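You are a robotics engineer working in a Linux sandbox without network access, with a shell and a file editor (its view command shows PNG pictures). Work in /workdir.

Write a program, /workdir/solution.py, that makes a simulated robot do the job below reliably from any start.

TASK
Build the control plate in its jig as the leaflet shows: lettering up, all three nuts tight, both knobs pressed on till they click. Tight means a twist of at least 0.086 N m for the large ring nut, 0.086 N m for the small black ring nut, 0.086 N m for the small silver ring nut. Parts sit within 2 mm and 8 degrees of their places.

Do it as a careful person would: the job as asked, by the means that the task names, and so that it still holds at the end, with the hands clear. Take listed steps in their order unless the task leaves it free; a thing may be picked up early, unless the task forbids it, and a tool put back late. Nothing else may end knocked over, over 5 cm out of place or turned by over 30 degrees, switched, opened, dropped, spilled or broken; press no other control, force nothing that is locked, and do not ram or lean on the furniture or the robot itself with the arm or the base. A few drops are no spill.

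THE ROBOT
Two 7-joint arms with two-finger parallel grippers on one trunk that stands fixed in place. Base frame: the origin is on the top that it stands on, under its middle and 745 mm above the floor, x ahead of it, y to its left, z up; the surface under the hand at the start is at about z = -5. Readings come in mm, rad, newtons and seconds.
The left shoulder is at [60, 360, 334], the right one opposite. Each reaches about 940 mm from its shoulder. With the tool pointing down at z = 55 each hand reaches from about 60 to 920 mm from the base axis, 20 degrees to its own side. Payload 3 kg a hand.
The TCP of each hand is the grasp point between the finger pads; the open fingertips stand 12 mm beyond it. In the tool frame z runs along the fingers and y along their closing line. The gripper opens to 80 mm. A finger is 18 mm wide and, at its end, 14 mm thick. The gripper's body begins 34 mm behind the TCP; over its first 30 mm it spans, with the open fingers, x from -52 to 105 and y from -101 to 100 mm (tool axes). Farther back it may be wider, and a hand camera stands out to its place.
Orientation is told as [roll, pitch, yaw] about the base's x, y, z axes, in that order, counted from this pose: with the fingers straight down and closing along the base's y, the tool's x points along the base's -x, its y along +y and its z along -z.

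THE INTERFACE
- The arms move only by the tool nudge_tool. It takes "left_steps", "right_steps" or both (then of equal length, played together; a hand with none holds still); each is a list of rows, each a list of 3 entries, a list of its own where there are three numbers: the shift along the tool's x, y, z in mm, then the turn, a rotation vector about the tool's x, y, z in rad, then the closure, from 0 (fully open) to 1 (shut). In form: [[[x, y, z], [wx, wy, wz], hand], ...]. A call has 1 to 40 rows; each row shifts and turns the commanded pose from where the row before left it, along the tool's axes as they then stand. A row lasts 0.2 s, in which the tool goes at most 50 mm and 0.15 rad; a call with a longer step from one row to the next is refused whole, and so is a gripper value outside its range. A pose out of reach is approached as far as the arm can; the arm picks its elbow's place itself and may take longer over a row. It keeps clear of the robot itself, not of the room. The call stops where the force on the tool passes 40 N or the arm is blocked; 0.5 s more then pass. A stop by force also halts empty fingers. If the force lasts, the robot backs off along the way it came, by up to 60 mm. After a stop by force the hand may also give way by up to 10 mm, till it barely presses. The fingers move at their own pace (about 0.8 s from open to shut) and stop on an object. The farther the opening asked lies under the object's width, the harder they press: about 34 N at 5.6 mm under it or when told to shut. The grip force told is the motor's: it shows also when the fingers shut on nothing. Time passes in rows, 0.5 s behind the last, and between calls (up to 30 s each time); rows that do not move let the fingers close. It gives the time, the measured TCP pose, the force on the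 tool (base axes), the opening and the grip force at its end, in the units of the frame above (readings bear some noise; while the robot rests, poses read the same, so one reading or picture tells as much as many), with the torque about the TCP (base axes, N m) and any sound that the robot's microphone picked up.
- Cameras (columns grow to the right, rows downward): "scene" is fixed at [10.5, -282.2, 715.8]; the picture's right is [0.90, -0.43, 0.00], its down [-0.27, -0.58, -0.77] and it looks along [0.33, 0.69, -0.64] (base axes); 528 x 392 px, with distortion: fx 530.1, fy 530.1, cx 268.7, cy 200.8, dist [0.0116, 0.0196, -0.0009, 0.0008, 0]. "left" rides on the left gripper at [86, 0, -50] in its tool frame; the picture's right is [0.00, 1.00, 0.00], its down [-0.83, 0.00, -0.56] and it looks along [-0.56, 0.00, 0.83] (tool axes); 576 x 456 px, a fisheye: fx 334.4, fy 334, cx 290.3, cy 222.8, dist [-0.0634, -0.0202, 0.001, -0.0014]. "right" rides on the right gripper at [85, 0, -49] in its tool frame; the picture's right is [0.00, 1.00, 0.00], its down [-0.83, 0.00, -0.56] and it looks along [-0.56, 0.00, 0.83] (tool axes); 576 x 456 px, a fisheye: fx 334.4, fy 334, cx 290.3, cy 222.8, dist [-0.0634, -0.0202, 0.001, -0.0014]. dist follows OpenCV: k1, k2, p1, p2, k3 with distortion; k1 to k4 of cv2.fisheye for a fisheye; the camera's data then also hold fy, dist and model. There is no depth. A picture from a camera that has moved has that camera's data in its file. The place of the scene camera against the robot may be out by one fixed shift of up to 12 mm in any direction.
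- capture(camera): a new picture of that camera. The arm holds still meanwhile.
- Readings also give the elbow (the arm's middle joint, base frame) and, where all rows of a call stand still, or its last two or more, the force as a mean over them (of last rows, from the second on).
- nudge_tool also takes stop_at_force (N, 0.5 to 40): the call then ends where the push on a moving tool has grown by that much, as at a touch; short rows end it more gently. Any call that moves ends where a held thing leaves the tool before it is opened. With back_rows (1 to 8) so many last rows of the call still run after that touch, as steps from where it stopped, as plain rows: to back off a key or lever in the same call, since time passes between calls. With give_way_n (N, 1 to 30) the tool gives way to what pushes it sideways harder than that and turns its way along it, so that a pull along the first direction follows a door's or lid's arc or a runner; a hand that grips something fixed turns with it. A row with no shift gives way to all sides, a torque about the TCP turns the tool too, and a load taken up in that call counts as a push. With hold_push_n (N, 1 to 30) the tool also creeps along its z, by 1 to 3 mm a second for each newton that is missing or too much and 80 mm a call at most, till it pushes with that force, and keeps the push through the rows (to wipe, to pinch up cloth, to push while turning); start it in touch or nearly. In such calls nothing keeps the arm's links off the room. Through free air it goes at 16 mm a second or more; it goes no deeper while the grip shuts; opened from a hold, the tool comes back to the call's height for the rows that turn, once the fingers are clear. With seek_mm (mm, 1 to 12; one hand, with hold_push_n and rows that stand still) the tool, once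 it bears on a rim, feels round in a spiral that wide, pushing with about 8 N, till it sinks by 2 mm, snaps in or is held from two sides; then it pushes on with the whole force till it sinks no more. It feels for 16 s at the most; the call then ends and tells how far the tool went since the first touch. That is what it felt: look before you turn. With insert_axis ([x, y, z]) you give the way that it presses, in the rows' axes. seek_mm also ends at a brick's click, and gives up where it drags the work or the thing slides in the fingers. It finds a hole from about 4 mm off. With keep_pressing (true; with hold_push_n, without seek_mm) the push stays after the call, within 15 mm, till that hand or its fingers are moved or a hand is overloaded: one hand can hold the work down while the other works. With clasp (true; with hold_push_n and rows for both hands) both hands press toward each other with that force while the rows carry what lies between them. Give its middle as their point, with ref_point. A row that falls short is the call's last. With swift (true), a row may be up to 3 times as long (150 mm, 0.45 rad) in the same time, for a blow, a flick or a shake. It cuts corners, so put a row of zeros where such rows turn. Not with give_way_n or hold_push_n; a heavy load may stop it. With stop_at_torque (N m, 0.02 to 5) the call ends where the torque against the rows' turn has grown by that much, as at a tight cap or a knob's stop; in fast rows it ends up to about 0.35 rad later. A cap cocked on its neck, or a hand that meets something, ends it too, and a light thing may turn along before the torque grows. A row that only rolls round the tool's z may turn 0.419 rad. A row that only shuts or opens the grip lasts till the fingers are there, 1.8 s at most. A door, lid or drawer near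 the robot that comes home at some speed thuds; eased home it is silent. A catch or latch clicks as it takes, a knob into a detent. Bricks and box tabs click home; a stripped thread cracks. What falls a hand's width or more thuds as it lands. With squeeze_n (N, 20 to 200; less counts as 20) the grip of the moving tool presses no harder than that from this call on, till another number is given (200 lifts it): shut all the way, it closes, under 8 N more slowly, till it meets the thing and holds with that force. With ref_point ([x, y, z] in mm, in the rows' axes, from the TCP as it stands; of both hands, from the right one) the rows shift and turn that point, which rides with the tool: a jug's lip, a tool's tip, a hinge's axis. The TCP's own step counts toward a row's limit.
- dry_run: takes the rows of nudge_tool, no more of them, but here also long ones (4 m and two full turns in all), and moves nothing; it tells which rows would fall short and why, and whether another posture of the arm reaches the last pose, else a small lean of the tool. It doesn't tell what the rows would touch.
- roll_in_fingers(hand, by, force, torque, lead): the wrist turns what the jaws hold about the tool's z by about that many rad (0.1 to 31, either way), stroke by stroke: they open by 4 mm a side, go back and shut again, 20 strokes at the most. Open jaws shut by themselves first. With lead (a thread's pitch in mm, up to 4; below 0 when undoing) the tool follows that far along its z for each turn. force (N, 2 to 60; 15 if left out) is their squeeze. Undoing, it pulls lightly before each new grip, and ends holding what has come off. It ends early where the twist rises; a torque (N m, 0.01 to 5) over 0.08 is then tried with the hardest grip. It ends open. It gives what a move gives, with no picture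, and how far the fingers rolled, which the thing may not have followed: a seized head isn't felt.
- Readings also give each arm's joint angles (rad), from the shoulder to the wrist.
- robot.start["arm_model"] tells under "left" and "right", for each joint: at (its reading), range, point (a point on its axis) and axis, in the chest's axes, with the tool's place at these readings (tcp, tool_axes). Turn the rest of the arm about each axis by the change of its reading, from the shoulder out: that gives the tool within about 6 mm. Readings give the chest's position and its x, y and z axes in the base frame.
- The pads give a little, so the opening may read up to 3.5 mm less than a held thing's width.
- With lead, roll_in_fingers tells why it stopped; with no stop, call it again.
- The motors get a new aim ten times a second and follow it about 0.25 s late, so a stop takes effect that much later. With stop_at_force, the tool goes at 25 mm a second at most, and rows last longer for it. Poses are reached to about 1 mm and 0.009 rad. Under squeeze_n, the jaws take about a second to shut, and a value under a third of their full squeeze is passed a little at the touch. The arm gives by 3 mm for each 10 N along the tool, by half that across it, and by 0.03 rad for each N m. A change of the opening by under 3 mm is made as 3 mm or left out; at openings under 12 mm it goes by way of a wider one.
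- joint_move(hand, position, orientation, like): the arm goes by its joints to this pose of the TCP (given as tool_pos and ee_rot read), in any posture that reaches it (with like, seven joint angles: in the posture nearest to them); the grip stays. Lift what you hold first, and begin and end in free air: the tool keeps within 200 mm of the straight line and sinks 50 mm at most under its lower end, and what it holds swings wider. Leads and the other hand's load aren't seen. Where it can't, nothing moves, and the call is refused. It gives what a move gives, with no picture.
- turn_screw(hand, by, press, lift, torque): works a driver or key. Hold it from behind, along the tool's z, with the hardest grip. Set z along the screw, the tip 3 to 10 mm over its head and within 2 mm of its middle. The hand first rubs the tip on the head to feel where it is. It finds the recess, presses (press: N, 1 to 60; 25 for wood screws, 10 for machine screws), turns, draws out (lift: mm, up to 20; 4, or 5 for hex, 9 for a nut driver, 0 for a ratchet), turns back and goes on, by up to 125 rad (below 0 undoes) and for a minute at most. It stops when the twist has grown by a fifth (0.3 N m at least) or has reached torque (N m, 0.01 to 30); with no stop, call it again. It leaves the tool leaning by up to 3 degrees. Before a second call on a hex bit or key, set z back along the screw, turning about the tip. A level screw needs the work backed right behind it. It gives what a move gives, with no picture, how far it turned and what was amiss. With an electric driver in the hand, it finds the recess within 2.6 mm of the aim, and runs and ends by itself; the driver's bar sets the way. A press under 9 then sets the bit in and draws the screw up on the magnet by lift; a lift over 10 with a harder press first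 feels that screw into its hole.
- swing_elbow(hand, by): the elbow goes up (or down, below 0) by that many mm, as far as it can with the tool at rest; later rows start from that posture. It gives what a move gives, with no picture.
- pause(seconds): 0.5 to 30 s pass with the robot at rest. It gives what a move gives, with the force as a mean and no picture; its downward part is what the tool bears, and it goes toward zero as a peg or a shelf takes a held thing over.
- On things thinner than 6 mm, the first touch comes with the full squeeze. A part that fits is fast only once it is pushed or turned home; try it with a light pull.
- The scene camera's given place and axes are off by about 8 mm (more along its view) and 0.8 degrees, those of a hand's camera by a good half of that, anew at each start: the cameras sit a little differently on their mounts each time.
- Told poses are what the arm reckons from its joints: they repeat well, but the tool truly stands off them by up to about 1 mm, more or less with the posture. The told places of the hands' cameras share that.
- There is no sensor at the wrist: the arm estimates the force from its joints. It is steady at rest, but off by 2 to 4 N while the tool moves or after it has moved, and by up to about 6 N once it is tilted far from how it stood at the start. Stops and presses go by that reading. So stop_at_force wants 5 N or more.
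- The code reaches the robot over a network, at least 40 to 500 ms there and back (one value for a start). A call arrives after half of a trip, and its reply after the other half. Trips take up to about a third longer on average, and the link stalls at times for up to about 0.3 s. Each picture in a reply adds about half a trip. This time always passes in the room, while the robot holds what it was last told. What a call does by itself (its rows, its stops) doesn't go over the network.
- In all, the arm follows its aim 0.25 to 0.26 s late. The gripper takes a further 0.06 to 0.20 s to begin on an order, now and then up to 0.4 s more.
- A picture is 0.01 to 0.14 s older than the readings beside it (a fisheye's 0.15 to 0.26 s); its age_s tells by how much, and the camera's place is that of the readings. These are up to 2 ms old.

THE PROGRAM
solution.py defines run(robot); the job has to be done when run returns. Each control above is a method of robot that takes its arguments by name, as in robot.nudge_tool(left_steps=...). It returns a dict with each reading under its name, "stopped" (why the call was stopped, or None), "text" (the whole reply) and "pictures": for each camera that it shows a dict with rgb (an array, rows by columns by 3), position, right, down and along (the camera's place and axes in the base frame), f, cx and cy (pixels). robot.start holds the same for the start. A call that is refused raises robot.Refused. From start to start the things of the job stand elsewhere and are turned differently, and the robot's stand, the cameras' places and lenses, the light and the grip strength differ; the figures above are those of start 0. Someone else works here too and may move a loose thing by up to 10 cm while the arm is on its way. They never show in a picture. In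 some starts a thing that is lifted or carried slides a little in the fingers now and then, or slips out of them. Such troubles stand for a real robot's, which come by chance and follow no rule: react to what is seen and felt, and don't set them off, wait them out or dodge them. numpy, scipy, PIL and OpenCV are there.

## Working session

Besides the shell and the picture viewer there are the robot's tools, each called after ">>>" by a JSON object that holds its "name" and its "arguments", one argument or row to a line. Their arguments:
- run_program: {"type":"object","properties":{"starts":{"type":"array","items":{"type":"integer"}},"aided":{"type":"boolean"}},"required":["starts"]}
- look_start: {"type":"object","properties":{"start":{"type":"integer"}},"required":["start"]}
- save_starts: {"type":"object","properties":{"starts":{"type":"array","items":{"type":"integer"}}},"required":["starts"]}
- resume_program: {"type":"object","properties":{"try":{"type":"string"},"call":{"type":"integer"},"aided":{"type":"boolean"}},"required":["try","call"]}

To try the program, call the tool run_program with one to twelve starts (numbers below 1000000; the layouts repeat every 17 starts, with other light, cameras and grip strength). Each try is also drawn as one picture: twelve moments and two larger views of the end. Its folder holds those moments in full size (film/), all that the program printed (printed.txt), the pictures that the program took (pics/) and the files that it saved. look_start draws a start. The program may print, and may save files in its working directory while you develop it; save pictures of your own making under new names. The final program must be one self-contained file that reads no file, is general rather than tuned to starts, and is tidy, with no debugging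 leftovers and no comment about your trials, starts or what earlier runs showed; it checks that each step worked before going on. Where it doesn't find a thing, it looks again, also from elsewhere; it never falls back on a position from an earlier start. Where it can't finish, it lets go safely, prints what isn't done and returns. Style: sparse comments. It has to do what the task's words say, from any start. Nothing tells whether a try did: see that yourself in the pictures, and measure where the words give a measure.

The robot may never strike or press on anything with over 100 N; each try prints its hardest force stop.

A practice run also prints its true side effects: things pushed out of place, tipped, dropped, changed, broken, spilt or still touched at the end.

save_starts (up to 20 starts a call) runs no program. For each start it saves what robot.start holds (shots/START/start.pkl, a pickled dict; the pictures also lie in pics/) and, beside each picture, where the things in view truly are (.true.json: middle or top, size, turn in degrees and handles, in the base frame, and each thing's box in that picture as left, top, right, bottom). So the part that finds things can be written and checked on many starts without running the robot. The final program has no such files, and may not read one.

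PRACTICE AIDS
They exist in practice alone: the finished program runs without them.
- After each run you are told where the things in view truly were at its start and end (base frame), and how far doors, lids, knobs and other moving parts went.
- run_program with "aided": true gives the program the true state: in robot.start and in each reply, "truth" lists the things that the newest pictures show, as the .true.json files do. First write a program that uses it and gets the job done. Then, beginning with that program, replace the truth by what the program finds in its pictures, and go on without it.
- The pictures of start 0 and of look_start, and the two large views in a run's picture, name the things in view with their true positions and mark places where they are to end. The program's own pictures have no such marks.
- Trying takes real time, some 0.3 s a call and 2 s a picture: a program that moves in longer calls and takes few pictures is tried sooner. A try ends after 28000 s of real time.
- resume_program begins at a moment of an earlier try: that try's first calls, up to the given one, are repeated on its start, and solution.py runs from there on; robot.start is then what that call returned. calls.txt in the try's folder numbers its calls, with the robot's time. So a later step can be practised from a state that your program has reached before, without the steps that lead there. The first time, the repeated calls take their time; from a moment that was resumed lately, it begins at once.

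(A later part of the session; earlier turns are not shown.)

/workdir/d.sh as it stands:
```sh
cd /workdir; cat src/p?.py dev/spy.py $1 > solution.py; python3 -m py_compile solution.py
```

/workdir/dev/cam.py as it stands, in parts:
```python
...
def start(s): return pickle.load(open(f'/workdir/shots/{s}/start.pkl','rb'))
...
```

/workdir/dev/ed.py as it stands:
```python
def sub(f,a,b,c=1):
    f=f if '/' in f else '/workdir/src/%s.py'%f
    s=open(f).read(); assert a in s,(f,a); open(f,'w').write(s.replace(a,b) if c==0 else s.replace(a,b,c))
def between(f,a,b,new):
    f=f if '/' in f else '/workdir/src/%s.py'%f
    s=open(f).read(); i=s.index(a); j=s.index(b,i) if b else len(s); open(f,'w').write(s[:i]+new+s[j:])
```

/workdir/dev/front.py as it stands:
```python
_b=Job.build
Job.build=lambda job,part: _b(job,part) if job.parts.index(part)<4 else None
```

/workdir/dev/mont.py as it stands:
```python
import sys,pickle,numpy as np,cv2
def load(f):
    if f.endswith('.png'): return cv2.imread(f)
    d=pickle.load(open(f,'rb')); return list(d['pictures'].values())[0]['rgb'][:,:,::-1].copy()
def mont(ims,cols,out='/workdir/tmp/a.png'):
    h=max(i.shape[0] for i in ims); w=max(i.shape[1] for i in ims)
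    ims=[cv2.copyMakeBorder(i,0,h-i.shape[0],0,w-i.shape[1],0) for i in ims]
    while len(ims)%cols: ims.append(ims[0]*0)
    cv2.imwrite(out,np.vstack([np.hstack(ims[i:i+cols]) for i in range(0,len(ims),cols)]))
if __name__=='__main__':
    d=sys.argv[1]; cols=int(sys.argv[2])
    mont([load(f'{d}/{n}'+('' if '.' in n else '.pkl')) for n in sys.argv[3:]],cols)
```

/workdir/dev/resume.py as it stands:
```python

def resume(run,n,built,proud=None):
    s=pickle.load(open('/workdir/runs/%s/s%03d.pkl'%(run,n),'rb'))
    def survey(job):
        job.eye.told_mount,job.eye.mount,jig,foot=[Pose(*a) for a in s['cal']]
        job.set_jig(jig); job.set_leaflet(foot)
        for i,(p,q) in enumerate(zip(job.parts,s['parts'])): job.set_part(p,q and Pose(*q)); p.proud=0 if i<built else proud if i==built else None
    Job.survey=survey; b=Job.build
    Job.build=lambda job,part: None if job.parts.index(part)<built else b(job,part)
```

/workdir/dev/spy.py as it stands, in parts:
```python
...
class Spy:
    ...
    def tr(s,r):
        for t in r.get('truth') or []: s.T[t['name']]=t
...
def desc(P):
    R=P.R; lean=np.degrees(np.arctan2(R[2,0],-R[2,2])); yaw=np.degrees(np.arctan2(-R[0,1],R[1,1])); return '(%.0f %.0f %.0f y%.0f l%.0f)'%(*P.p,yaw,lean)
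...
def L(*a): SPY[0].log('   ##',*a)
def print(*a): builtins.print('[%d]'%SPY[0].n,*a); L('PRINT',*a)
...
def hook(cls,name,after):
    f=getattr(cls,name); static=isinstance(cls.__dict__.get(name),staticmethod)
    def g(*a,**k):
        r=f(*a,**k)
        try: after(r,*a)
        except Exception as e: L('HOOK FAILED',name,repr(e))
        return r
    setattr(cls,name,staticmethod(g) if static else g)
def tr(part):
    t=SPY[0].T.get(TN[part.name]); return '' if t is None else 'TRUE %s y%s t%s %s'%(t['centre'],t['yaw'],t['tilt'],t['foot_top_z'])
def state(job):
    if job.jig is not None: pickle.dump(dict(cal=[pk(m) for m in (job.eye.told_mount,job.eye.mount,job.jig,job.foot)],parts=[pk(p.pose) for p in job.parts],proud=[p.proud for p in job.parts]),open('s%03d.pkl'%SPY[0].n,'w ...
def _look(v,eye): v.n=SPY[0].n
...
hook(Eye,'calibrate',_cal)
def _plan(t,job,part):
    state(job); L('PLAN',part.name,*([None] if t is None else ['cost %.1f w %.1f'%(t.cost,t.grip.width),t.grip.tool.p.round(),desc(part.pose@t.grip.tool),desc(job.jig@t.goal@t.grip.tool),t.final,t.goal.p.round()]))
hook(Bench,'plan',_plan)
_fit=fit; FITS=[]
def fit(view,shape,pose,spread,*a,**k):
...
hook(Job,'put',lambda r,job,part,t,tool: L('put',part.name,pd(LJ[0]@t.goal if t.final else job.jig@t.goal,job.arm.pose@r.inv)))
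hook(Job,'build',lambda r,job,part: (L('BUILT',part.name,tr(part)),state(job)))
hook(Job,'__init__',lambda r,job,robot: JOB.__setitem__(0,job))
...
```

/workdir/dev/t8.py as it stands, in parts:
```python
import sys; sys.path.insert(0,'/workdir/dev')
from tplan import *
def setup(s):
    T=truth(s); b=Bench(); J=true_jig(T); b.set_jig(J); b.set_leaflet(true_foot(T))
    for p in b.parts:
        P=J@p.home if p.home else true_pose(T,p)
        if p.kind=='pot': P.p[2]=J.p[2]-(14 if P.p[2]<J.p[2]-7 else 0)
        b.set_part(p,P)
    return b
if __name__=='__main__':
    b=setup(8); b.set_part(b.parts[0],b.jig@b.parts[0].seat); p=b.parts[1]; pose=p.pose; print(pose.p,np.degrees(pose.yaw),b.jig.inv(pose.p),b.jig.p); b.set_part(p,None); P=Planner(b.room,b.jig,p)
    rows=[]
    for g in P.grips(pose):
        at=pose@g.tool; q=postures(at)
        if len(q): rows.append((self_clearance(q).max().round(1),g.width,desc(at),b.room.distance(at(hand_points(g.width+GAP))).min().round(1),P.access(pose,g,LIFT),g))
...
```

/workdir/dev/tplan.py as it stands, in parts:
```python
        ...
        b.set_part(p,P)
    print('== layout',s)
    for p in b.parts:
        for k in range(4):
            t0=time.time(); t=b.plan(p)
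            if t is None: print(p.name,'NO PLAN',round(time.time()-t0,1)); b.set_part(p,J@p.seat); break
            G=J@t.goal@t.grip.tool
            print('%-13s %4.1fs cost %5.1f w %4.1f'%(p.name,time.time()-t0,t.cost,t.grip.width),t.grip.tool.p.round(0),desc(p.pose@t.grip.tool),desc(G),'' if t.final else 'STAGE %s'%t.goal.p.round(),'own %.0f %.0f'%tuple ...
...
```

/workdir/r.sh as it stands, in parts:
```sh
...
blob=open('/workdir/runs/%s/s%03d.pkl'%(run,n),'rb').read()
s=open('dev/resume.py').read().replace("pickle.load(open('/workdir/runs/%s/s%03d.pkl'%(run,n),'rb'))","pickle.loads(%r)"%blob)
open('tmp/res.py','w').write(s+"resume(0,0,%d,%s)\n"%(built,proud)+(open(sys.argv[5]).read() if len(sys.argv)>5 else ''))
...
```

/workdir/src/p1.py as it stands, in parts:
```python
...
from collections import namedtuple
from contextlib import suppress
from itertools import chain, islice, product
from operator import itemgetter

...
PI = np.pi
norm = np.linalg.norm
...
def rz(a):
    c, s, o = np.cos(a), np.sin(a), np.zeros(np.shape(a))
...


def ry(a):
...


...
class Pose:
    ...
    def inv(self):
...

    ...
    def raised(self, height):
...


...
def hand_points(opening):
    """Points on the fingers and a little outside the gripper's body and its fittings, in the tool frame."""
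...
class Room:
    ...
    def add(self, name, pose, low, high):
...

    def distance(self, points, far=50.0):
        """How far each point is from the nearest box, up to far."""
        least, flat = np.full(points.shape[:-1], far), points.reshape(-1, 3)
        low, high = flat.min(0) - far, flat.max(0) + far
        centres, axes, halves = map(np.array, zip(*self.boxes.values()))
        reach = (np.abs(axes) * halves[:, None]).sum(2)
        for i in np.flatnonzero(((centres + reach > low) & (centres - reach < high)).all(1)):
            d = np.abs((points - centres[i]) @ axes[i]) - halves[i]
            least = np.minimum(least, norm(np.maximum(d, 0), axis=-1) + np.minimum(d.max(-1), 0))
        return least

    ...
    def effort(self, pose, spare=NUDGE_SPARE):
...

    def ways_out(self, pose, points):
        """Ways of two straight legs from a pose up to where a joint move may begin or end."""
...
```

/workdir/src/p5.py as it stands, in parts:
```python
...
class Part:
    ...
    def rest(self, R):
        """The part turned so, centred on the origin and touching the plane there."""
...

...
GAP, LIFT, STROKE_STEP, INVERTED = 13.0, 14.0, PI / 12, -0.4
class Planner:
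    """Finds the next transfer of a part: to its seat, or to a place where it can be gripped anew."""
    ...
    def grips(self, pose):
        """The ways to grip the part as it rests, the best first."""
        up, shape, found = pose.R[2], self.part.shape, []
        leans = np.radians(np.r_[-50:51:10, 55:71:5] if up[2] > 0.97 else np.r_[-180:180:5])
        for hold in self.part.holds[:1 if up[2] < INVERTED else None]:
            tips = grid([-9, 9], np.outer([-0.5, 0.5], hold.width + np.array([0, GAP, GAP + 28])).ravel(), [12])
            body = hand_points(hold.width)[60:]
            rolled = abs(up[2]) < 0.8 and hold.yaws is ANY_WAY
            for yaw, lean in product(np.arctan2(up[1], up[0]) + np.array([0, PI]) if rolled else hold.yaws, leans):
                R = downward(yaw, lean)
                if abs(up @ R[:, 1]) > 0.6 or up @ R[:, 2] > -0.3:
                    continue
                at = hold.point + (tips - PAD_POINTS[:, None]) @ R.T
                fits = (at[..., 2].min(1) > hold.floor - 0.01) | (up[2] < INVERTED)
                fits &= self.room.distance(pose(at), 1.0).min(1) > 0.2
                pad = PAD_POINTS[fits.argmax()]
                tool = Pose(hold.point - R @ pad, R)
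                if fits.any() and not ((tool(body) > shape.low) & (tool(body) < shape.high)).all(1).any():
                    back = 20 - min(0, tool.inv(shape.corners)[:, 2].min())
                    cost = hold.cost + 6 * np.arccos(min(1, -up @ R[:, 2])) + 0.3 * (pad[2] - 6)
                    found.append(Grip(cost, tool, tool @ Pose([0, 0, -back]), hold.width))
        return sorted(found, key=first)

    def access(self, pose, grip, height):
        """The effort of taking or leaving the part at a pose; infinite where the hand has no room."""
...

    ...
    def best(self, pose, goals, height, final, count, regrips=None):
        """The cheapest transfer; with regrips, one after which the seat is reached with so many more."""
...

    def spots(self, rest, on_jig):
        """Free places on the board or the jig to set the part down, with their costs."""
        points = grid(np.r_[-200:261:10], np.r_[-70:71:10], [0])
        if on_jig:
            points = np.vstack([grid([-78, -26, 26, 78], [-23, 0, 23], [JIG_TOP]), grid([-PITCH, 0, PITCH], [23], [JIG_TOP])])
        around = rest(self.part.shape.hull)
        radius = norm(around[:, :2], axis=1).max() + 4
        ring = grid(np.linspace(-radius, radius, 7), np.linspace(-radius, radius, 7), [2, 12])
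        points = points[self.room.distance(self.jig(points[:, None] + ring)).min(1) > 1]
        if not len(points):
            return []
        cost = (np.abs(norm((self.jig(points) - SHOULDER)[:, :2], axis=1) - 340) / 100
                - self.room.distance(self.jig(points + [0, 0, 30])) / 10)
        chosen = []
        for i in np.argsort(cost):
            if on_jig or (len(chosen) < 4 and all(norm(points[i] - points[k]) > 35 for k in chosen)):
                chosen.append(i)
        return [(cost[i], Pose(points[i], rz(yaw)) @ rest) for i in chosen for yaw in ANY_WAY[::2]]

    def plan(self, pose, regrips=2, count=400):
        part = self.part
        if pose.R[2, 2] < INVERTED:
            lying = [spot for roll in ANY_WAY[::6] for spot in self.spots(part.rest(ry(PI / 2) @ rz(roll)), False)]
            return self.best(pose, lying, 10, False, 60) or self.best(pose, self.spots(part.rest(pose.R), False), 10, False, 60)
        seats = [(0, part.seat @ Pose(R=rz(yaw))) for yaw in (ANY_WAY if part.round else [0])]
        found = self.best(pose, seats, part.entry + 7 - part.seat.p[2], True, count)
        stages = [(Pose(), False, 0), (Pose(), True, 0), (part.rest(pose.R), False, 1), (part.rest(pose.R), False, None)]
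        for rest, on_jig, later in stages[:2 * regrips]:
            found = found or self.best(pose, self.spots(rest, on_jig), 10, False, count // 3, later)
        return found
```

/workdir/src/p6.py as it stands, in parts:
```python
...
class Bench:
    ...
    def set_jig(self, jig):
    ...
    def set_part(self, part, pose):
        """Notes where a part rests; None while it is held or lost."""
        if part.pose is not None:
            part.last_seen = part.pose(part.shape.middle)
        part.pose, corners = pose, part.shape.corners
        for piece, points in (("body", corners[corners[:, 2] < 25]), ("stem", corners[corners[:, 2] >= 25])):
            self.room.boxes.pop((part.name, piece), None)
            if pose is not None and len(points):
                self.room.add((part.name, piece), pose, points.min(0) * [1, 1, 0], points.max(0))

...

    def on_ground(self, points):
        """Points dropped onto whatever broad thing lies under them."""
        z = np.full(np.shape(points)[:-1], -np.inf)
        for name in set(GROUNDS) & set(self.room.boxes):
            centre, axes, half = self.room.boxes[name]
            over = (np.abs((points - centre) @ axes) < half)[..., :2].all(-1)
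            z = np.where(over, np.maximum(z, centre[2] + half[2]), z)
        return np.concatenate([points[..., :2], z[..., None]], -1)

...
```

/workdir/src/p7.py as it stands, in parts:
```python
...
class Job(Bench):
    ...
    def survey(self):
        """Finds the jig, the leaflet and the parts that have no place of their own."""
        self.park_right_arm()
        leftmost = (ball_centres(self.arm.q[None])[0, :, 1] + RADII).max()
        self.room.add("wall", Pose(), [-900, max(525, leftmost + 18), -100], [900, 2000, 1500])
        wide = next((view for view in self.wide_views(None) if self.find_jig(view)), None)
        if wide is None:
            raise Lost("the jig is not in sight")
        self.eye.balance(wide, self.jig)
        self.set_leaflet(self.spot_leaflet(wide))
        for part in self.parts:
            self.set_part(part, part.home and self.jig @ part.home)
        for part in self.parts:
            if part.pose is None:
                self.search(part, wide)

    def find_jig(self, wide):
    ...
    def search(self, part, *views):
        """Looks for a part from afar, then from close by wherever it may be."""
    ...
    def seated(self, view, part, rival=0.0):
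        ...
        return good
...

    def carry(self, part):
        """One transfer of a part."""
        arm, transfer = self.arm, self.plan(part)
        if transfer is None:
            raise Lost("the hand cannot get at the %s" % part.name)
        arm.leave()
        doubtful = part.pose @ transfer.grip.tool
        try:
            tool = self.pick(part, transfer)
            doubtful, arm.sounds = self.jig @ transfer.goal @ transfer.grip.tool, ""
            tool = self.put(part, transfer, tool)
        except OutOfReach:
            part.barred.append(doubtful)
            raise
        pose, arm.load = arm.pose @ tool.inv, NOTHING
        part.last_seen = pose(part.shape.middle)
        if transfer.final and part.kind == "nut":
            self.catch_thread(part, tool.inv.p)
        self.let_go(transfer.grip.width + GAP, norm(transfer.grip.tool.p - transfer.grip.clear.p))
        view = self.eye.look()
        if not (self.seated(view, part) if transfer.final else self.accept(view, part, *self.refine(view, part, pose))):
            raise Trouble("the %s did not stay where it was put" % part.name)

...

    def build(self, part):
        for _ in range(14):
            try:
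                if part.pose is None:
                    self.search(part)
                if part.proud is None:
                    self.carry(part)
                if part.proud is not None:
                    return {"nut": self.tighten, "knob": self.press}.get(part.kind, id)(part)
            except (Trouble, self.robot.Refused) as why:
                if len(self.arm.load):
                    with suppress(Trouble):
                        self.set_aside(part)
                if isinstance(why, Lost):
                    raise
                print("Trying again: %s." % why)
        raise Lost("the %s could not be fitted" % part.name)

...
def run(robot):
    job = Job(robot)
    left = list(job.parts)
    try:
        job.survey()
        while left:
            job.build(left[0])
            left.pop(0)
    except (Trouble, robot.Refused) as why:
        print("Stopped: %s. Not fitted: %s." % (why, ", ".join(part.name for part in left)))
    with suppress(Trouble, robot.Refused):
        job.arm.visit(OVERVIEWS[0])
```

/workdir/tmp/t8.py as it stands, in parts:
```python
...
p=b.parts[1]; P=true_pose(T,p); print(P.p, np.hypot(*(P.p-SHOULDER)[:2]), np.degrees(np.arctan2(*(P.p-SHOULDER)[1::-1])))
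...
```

```bash
cd /workdir && cat > tmp/t.py <<'E'
import sys; sys.path.insert(0,'/workdir/dev')
from t8 import *
b=setup(8); b.set_part(b.parts[0],b.jig@b.parts[0].seat); p=b.parts[1]; pose=p.pose; b.set_part(p,None); P=Planner(b.room,b.jig,p)
for g in P.grips(pose):
    at=pose@g.tool
    if b.room.effort(at)<np.inf:
        pts=hand_points(g.width+GAP); loaded = np.vstack([hand_points(g.width), g.tool.inv(p.shape.hull)])
        print(g.width,desc(at),[b.room.distance(x(pts)).min().round(1) for x in (at,pose@g.clear)],[round(b.room.effort(x),1) for x in (at,at.raised(14),pose@g.clear)],P.access(pose,g,LIFT),any(b.room.ways_out(pose@g.clear,pts)),any(b.room.ways_out(at.raised(14),loaded)))
E
python3 tmp/t.py | sed 's/np.float64//g'; python3 - <<'E'
exec(open('/workdir/dev/off.py').read())
fs=sorted(glob.glob('runs/023_start5/film/*')); print(fs)
E
```

```text
7.8 ( 131  448  34 y-160 l-50) [(-17.8), (-12.0)] [(8.9), (5.9), (3.1)] inf True True
7.8 ( 131  449  34 y-145 l-50) [(-17.8), (-12.0)] [(5.0), (4.1), (1.6)] inf True True
7.8 ( 130  449  34 y-130 l-50) [(-17.8), (-12.0)] [(4.2), (4.0), (2.6)] inf True True
7.8 ( 132  448  33 y  20 l 60) [(-5.3), (-3.4)] [(8.2), (6.0), (1.9)] inf True True
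7.8 ( 131  449  33 y  35 l 60) [(-5.3), (0.9)] [(6.2), (4.7), (1.3)] inf True True
7.8 ( 131  450  33 y  50 l 60) [(-5.3), (5.1)] [(8.0), (6.6), (inf)] inf False True
7.8 ( 133  448  33 y  20 l 65) [(-10.6), (-2.8)] [(4.4), (3.3), (1.1)] inf True True
7.8 ( 132  450  33 y  35 l 65) [(-10.6), (-2.1)] [(3.1), (2.2), (0.4)] inf True True
7.8 ( 131  450  33 y  50 l 65) [(-10.6), (-1.8)] [(6.2), (5.8), (inf)] inf False True
7.8 ( 132  448  32 y  20 l 70) [(-14.0), (-7.6)] [(5.4), (3.5), (1.4)] inf True True
7.8 ( 132  449  32 y  35 l 70) [(-14.0), (-7.7)] [(3.2), (1.5), (0.8)] inf True True
6 ( 130  447  42 y-160 l-50) [(-10.8), (-11.0)] [(7.7), (6.1), (2.7)] inf True True
6 ( 130  448  42 y-145 l-50) [(-10.8), (-11.0)] [(4.5), (4.7), (1.9)] inf True True
6 ( 129  448  42 y-130 l-50) [(-10.8), (-11.0)] [(4.1), (4.5), (2.7)] inf True True
6 ( 129  449  42 y-115 l-50) [(-10.8), (-11.0)] [(8.1), (8.6), (inf)] inf False True
6 ( 130  447  41 y  20 l 60) [(2.7), (-0.8)] [(7.3), (7.4), (2.1)] inf True True
6 ( 130  448  41 y  35 l 60) [(-2.8), (3.0)] [(5.8), (6.2), (1.6)] inf True True
6 ( 130  449  41 y  50 l 60) [(2.7), (12.7)] [(7.5), (7.8), (inf)] inf False True
6 ( 131  448  41 y  20 l 65) [(-2.4), (-3.8)] [(3.9), (3.4), (1.2)] inf True True
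6 ( 131  448  41 y  35 l 65) [(-2.4), (1.7)] [(2.7), (2.6), (0.5)] inf True True
6 ( 130  449  41 y  50 l 65) [(-2.4), (6.0)] [(5.9), (5.8), (inf)] inf False False
6 ( 132  448  41 y  20 l 70) [(-7.3), (-2.8)] [(4.3), (3.1), (0.9)] inf True True
6 ( 131  449  41 y  35 l 70) [(-7.3), (-1.1)] [(2.1), (1.3), (0.3)] inf True True
['runs/023_start5/film/00_0s.png', 'runs/023_start5/film/01_24s.png', 'runs/023_start5/film/02_75s.png', 'runs/023_start5/film/03_102s.png', 'runs/023_start5/film/04_148s.png', 'runs/023_start5/film/05_190s.png', 'runs/023_start5/film/06_269s.png', 'runs/023_start5/film/07_337s.png', 'runs/023_start5/film/08_419s.png', 'runs/023_start5/film/09_521s.png', 'runs/023_start5/film/10_793s.png', 'runs/023_start5/film/11_922s.png']
```

```bash
cd /workdir && ls runs/023_start5 | grep -v pkl; python3 - <<'E'
exec(open('/workdir/dev/off.py').read())
fs=sorted(glob.glob('runs/023_start5/film/*'))
ims=[cv2.imread(f) for f in fs]; print(ims[0].shape)
mont([ims[i] for i in (2,3,5,6,7,8)],3)
E
```

```text
calls.txt
film
film.png
log.txt
pics
printed.txt
solution.py
(400, 640, 3)
```

View /workdir/tmp/a.png

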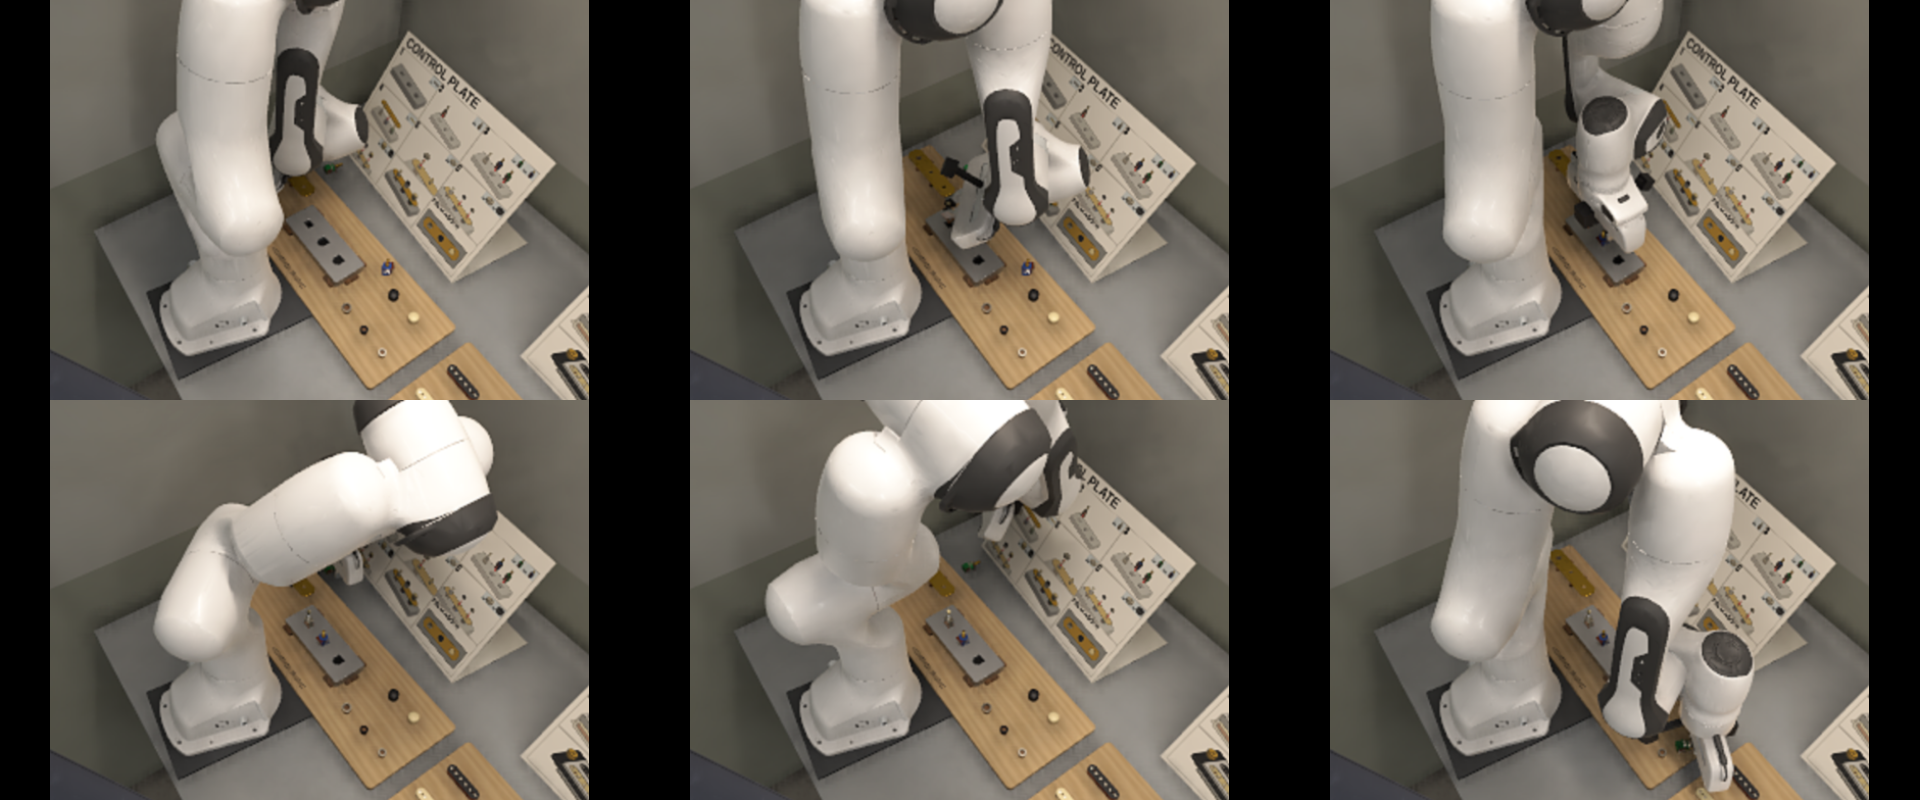

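```bash
cd /workdir && python3 - <<'E'
exec(open('dev/ed.py').read())
sub('p5','''    def plan(self, pose, regrips=2, count=400):
''','''    def plan(self, pose, regrips=2, count=400, to_seat=True):
''')
sub('p5','found = self.best(pose, seats, part.entry','found = to_seat and self.best(pose, seats, part.entry')
sub('p5','np.r_[-50:51:10, 55:71:5]','np.r_[-50:51:10, 55:71:2.5]')
between('p6','    def plan(','    def on_ground(','''    def planner(self, part, *seated):
        """A planner for a part in a room without it, and with some others taken as seated."""
        room = copy(self.room)
        room.boxes = dict(room.boxes)
        for other in (*seated, part):
            room.place(other, None if other is part else self.jig @ other.seat)
        return Planner(room, self.jig, part)

    def gets_barred(self, part):
        """Whether the parts that are fitted earlier would leave hardly a way to take this one."""
        now, later = (sum(p.access(part.pose, grip, LIFT) < np.inf for grip in p.grips(part.pose))
                      for p in (self.planner(part), self.planner(part, *self.parts[:self.parts.index(part)])))
        return later < min(now, 4)

''')
between('p6','        part.pose, corners = pose','    def planner(','''        part.pose = pose
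        self.room.place(part, pose)

''')
sub('p1','''    def distance(self''','''    def place(self, part, pose):
        corners = part.shape.corners
        for piece, points in (("body", corners[corners[:, 2] < 25]), ("stem", corners[corners[:, 2] >= 25])):
            self.boxes.pop((part.name, piece), None)
            if pose is not None and len(points):
                self.add((part.name, piece), pose, points.min(0) * [1, 1, 0], points.max(0))

    def distance(self''')
sub('p1','from contextlib import suppress\n','from contextlib import suppress\nfrom copy import copy\n')
sub('p7','''    def carry(self, part):
        """One transfer of a part."""
        arm, transfer = self.arm, self.plan(part)
''','''    def carry(self, part, to_seat=True):
        """One transfer of a part."""
        arm, transfer = self.arm, self.planner(part).plan(part.pose, to_seat=to_seat)
''')
between('p7','    def build(','            except (Trouble, self','''    def secure(self, part):
        return not self.gets_barred(part) or self.carry(part, to_seat=False)

    def build(self, part):
        if part.proud is None:
            self.carry(part)
        if part.proud is not None and part.round:
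            (self.tighten if part.kind == "nut" else self.press)(part)
        return part.proud is not None

    def persist(self, step, part):
        """Repeats a step till it tells that it is done, finding the part anew where a mishap has moved it."""
        for _ in range(14):
            try:
                if part.pose is None:
                    self.search(part)
                if step(part):
                    return
''')
sub('p7','''                self.search(part, wide)
''','''                self.search(part, wide)
''')
sub('p7','''        while left:
            job.build(left[0])
''','''        for part in job.parts:
            if part.kind == "pot":
                job.persist(job.secure, part)
        while left:
            job.persist(job.build, left[0])
''')
s=open('dev/spy.py').read()
a=s.index('def _plan('); b=s.index('_fit=fit')
s=s[:a]+'''def _plan(t,pl,pose,*a):
    if a: return
    job,part=JOB[0],pl.part
    state(job); L('PLAN',part.name,*([None] if t is None else ['cost %.1f w %.1f'%(t.cost,t.grip.width),t.grip.tool.p.round(),desc(part.pose@t.grip.tool),desc(job.jig@t.goal@t.grip.tool),t.final,t.goal.p.round(),'tilt %.0f'%np.degrees(t.goal.tilt)]))
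hook(Planner,'plan',_plan)
hook(Bench,'resolve',lambda r,job,views,part,near: L('resolve',[v.n for v in views],'%.2f'%r[1],r[0].p.round(1),'tilt %.0f'%np.degrees(r[0].tilt)))
'''+s[b:]
s=s.replace("lambda r,job,part: (L('BUILT',part.name,tr(part)),state(job))","lambda r,job,part: r and (L('BUILT',part.name,tr(part)),state(job))")
s=s.replace("proud=[p.proud for p in job.parts])","proud=[p.proud for p in job.parts],gain=job.eye.gain)")
open('dev/spy.py','w').write(s)
open('dev/front.py','w').write('''_b=Job.persist
Job.persist=lambda job,step,part: _b(job,step,part) if job.parts.index(part)<4 else None
''')
s=open('dev/resume.py').read()
s=s.replace("b=Job.build\n","b=Job.persist\n").replace("Job.build=lambda job,part: None if job.parts.index(part)<built else b(job,part)","Job.persist=lambda job,step,part: None if job.parts.index(part)<built else b(job,step,part)").replace("job.set_jig(jig);","job.eye.gain=s.get('gain',job.eye.gain); job.set_jig(jig);")
open('dev/resume.py','w').write(s)
s=open('dev/tplan.py').read()
s=s.replace("t=b.plan(p)","t=b.planner(p).plan(p.pose)").replace("    print('== layout',s)\n","""    print('== layout',s)
    for p in b.parts[1:3]:
        t0=time.time(); bar=b.gets_barred(p); print('barred',p.name,bar,round(time.time()-t0,1))
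        if bar:
            t=b.planner(p).plan(p.pose,to_seat=False); print('STAGE early',t and (t.cost,t.grip.width,desc(p.pose@t.grip.tool),desc(J@t.goal@t.grip.tool),t.goal.p),round(time.time()-t0,1)); b.set_part(p,J@t.goal)
""")
open('dev/tplan.py','w').write(s)
E
export OMP_NUM_THREADS=1 OPENBLAS_NUM_THREADS=1; python3 dev/tplan.py 8 & python3 dev/tplan.py 7 > tmp/pl7.txt; wait; cat tmp/pl7.txt
```

```text
== layout 8
barred blue pot True 6.2
STAGE early (np.float64(13.367651368938539), 6, '( 130  448  41 y  35 l 63)', '( 287  108  55 y  78 l 63)', array([260.,   0.,   0.])) 12.5
barred green pot False 17.5
toggle switch  2.5s cost   5.1 w 13.0 [ 1. -0. 28.] ( 210  606  36 y  93 l-10) ( 270  416  46 y  93 l-10)  own 79 10 
blue pot      15.7s cost   3.3 w 17.6 [ 0.  0. 28.] ( 287  105  36 y  33 l  0) ( 273  365  46 y-177 l  0)  own 128 53 
green pot     12.0s cost   2.9 w 17.6 [ 0.  0. 28.] ( 344  385  36 y -92 l  0) ( 276  313  46 y-177 l  0)  own 73 62 
plate          5.5s cost   4.4 w 35.8 [10.  0.  7.] ( 314  556  22 y  93 l  0) ( 274  355  50 y  93 l  0)  own 120 10 
large nut      1.5s cost   7.6 w 18.3 [ 0.  0. 13.] ( 235  223  28 y -87 l  0) ( 270  417  58 y-102 l  0)  own 33 27 stroke 2.4
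black nut      1.6s cost   8.1 w 14.3 [ 0.  0. 13.] ( 238  171  28 y-162 l  0) ( 273  365  58 y-132 l  0)  own 55 36 stroke 2.4
silver nut     1.6s cost   6.5 w 14.3 [ 0.  0. 13.] ( 241  119  28 y-162 l  0) ( 276  313  58 y-147 l  0)  own 91 44 stroke 2.4
black knob     1.2s cost   2.8 w 19.5 [ 0.  0. 15.] ( 322  197  30 y-177 l  0) ( 273  365  67 y-177 l  0)  own 130 51 
cream knob     1.2s cost   1.8 w 19.5 [ 0.  0. 15.] ( 325  141  30 y 123 l  0) ( 276  313  67 y 123 l  0)  own 144 45 
== layout 7
barred blue pot False 8.1
barred green pot False 9.6
toggle switch  3.0s cost   6.2 w 13.0 [ 0.  0. 28.] ( 191  629  40 y  93 l  0) ( 251  439  50 y  93 l  0)  own 94 7 
blue pot       4.4s cost  14.2 w  7.8 [ 0.  0. 38.] ( 122  509  36 y-134 l  0) ( 254  387  60 y  63 l  0)  own 1 10 
green pot      6.8s cost   7.8 w  7.8 [-1. -1. 39.] ( 140  238  37 y 103 l-10) ( 338  130  51 y  93 l-10) STAGE [260.  70.   0.] own -2 106 
green pot     14.3s cost   3.8 w 17.6 [ 0.  0. 28.] ( 338  131  40 y -27 l  0) ( 257  335  50 y-177 l  0)  own 140 39 
plate          2.8s cost   7.5 w 35.8 [-44.   0.   7.] ( 292  632  26 y  93 l  0) ( 252  431  54 y  93 l  0)  own 150 7 
large nut      1.0s cost  11.1 w 18.3 [ 0.  0. 13.] ( 216  245  32 y 168 l  0) ( 251  439  62 y-102 l  0)  own 32 23 stroke 2.4
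black nut      1.3s cost  18.6 w 14.3 [ 0.  0. 13.] ( 219  193  32 y-102 l  0) ( 254  387  62 y-117 l  0)  own 36 12 stroke 2.1
silver nut     1.4s cost  14.3 w 14.3 [ 0.  0. 13.] ( 222  141  32 y-117 l  0) ( 257  335  62 y-117 l  0)  own 69 2 stroke 2.4
black knob     1.7s cost   3.9 w 19.5 [-1.  0. 15.] ( 303  220  34 y -87 l-10) ( 255  388  71 y-132 l-10)  own 75 39 
cream knob     2.3s cost   3.3 w 19.5 [ 1.  0. 15.] ( 306  162  34 y -72 l 10) ( 257  334  71 y -57 l 10)  own 124 29 
```

```bash
cd /workdir && python3 - <<'E'
exec(open('dev/ed.py').read())
sub('p6','''        now, later = (sum(p.access(part.pose, grip, LIFT) < np.inf for grip in p.grips(part.pose))
                      for p in (self.planner(part), self.planner(part, *self.parts[:self.parts.index(part)])))
        return later < min(now, 4)
''','''        def ways(planner):
            return len(list(islice((g for g in planner.grips(part.pose) if planner.access(part.pose, g, LIFT) < np.inf), 5)))
        return ways(self.planner(part, *self.parts[:self.parts.index(part)])) < ways(self.planner(part))
''')
sub('p5','def spots(self, rest, on_jig):','def spots(self, start, rest, on_jig=False):')
sub('p5','np.r_[-200:261:10], np.r_[-70:71:10]','np.r_[-240:241:10], np.r_[-70:71:10]')
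sub('p5','''- 340) / 100
                - self''','''- 340) / 100
                + norm(self.jig(points) - start.p, axis=1) / 300 - self''')
sub('p5','self.spots(part.rest(ry(PI / 2) @ rz(roll)), False)]','self.spots(pose, part.rest(ry(PI / 2) @ rz(roll)))]')
sub('p5','self.spots(part.rest(pose.R), False)','self.spots(pose, part.rest(pose.R))')
sub('p5','self.spots(rest, on_jig)','self.spots(pose, rest, on_jig)')
E
export OMP_NUM_THREADS=1; (python3 dev/tplan.py 8 | head -7) & python3 dev/tplan.py 5 | grep pot; wait; sh d.sh
```

```text
== layout 8
barred blue pot True 7.4
STAGE early (np.float64(14.224321427730601), 6, '( 131  448  41 y  20 l 63)', '( 262  602  55 y -57 l 63)', array([-240.,    0.,    0.])) 14.2
barred green pot False 0.9
toggle switch  2.6s cost   5.1 w 13.0 [ 1. -0. 28.] ( 210  606  36 y  93 l-10) ( 270  416  46 y  93 l-10)  own 79 10 
blue pot       4.8s cost   8.1 w  7.8 [ 0.  0. 38.] ( 260  605  46 y 108 l  0) ( 273  365  56 y  18 l  0)  own 119 5 
green pot     14.2s cost   2.9 w 17.6 [ 0.  0. 28.] ( 344  385  36 y -92 l  0) ( 276  313  46 y-177 l  0)  own 73 62 
barred blue pot False 0.8
barred green pot False 0.7
blue pot      14.4s cost   4.5 w 17.6 [-0.  1. 28.] ( 320  273  37 y -27 l-10) ( 243  381  47 y-173 l-10)  own 43 35 
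green pot     13.5s cost   1.1 w  7.8 [-6.  0. 36.] ( 378  562  10 y   3 l  0) ( 231  575  24 y -20 l  0) STAGE [-210.  -20.    9.] own 158 66 
green pot      6.2s cost   5.0 w  7.8 [-5.  0. 38.] ( 232  574  23 y 160 l-15) ( 274  328  66 y -53 l 75) STAGE [52. 23. 19.] own 71 85 
green pot      9.8s cost   5.9 w 17.6 [ 0.  0. 28.] ( 271  332  56 y  37 l  0) ( 248  329  47 y-173 l  0)  own 35 33 
```

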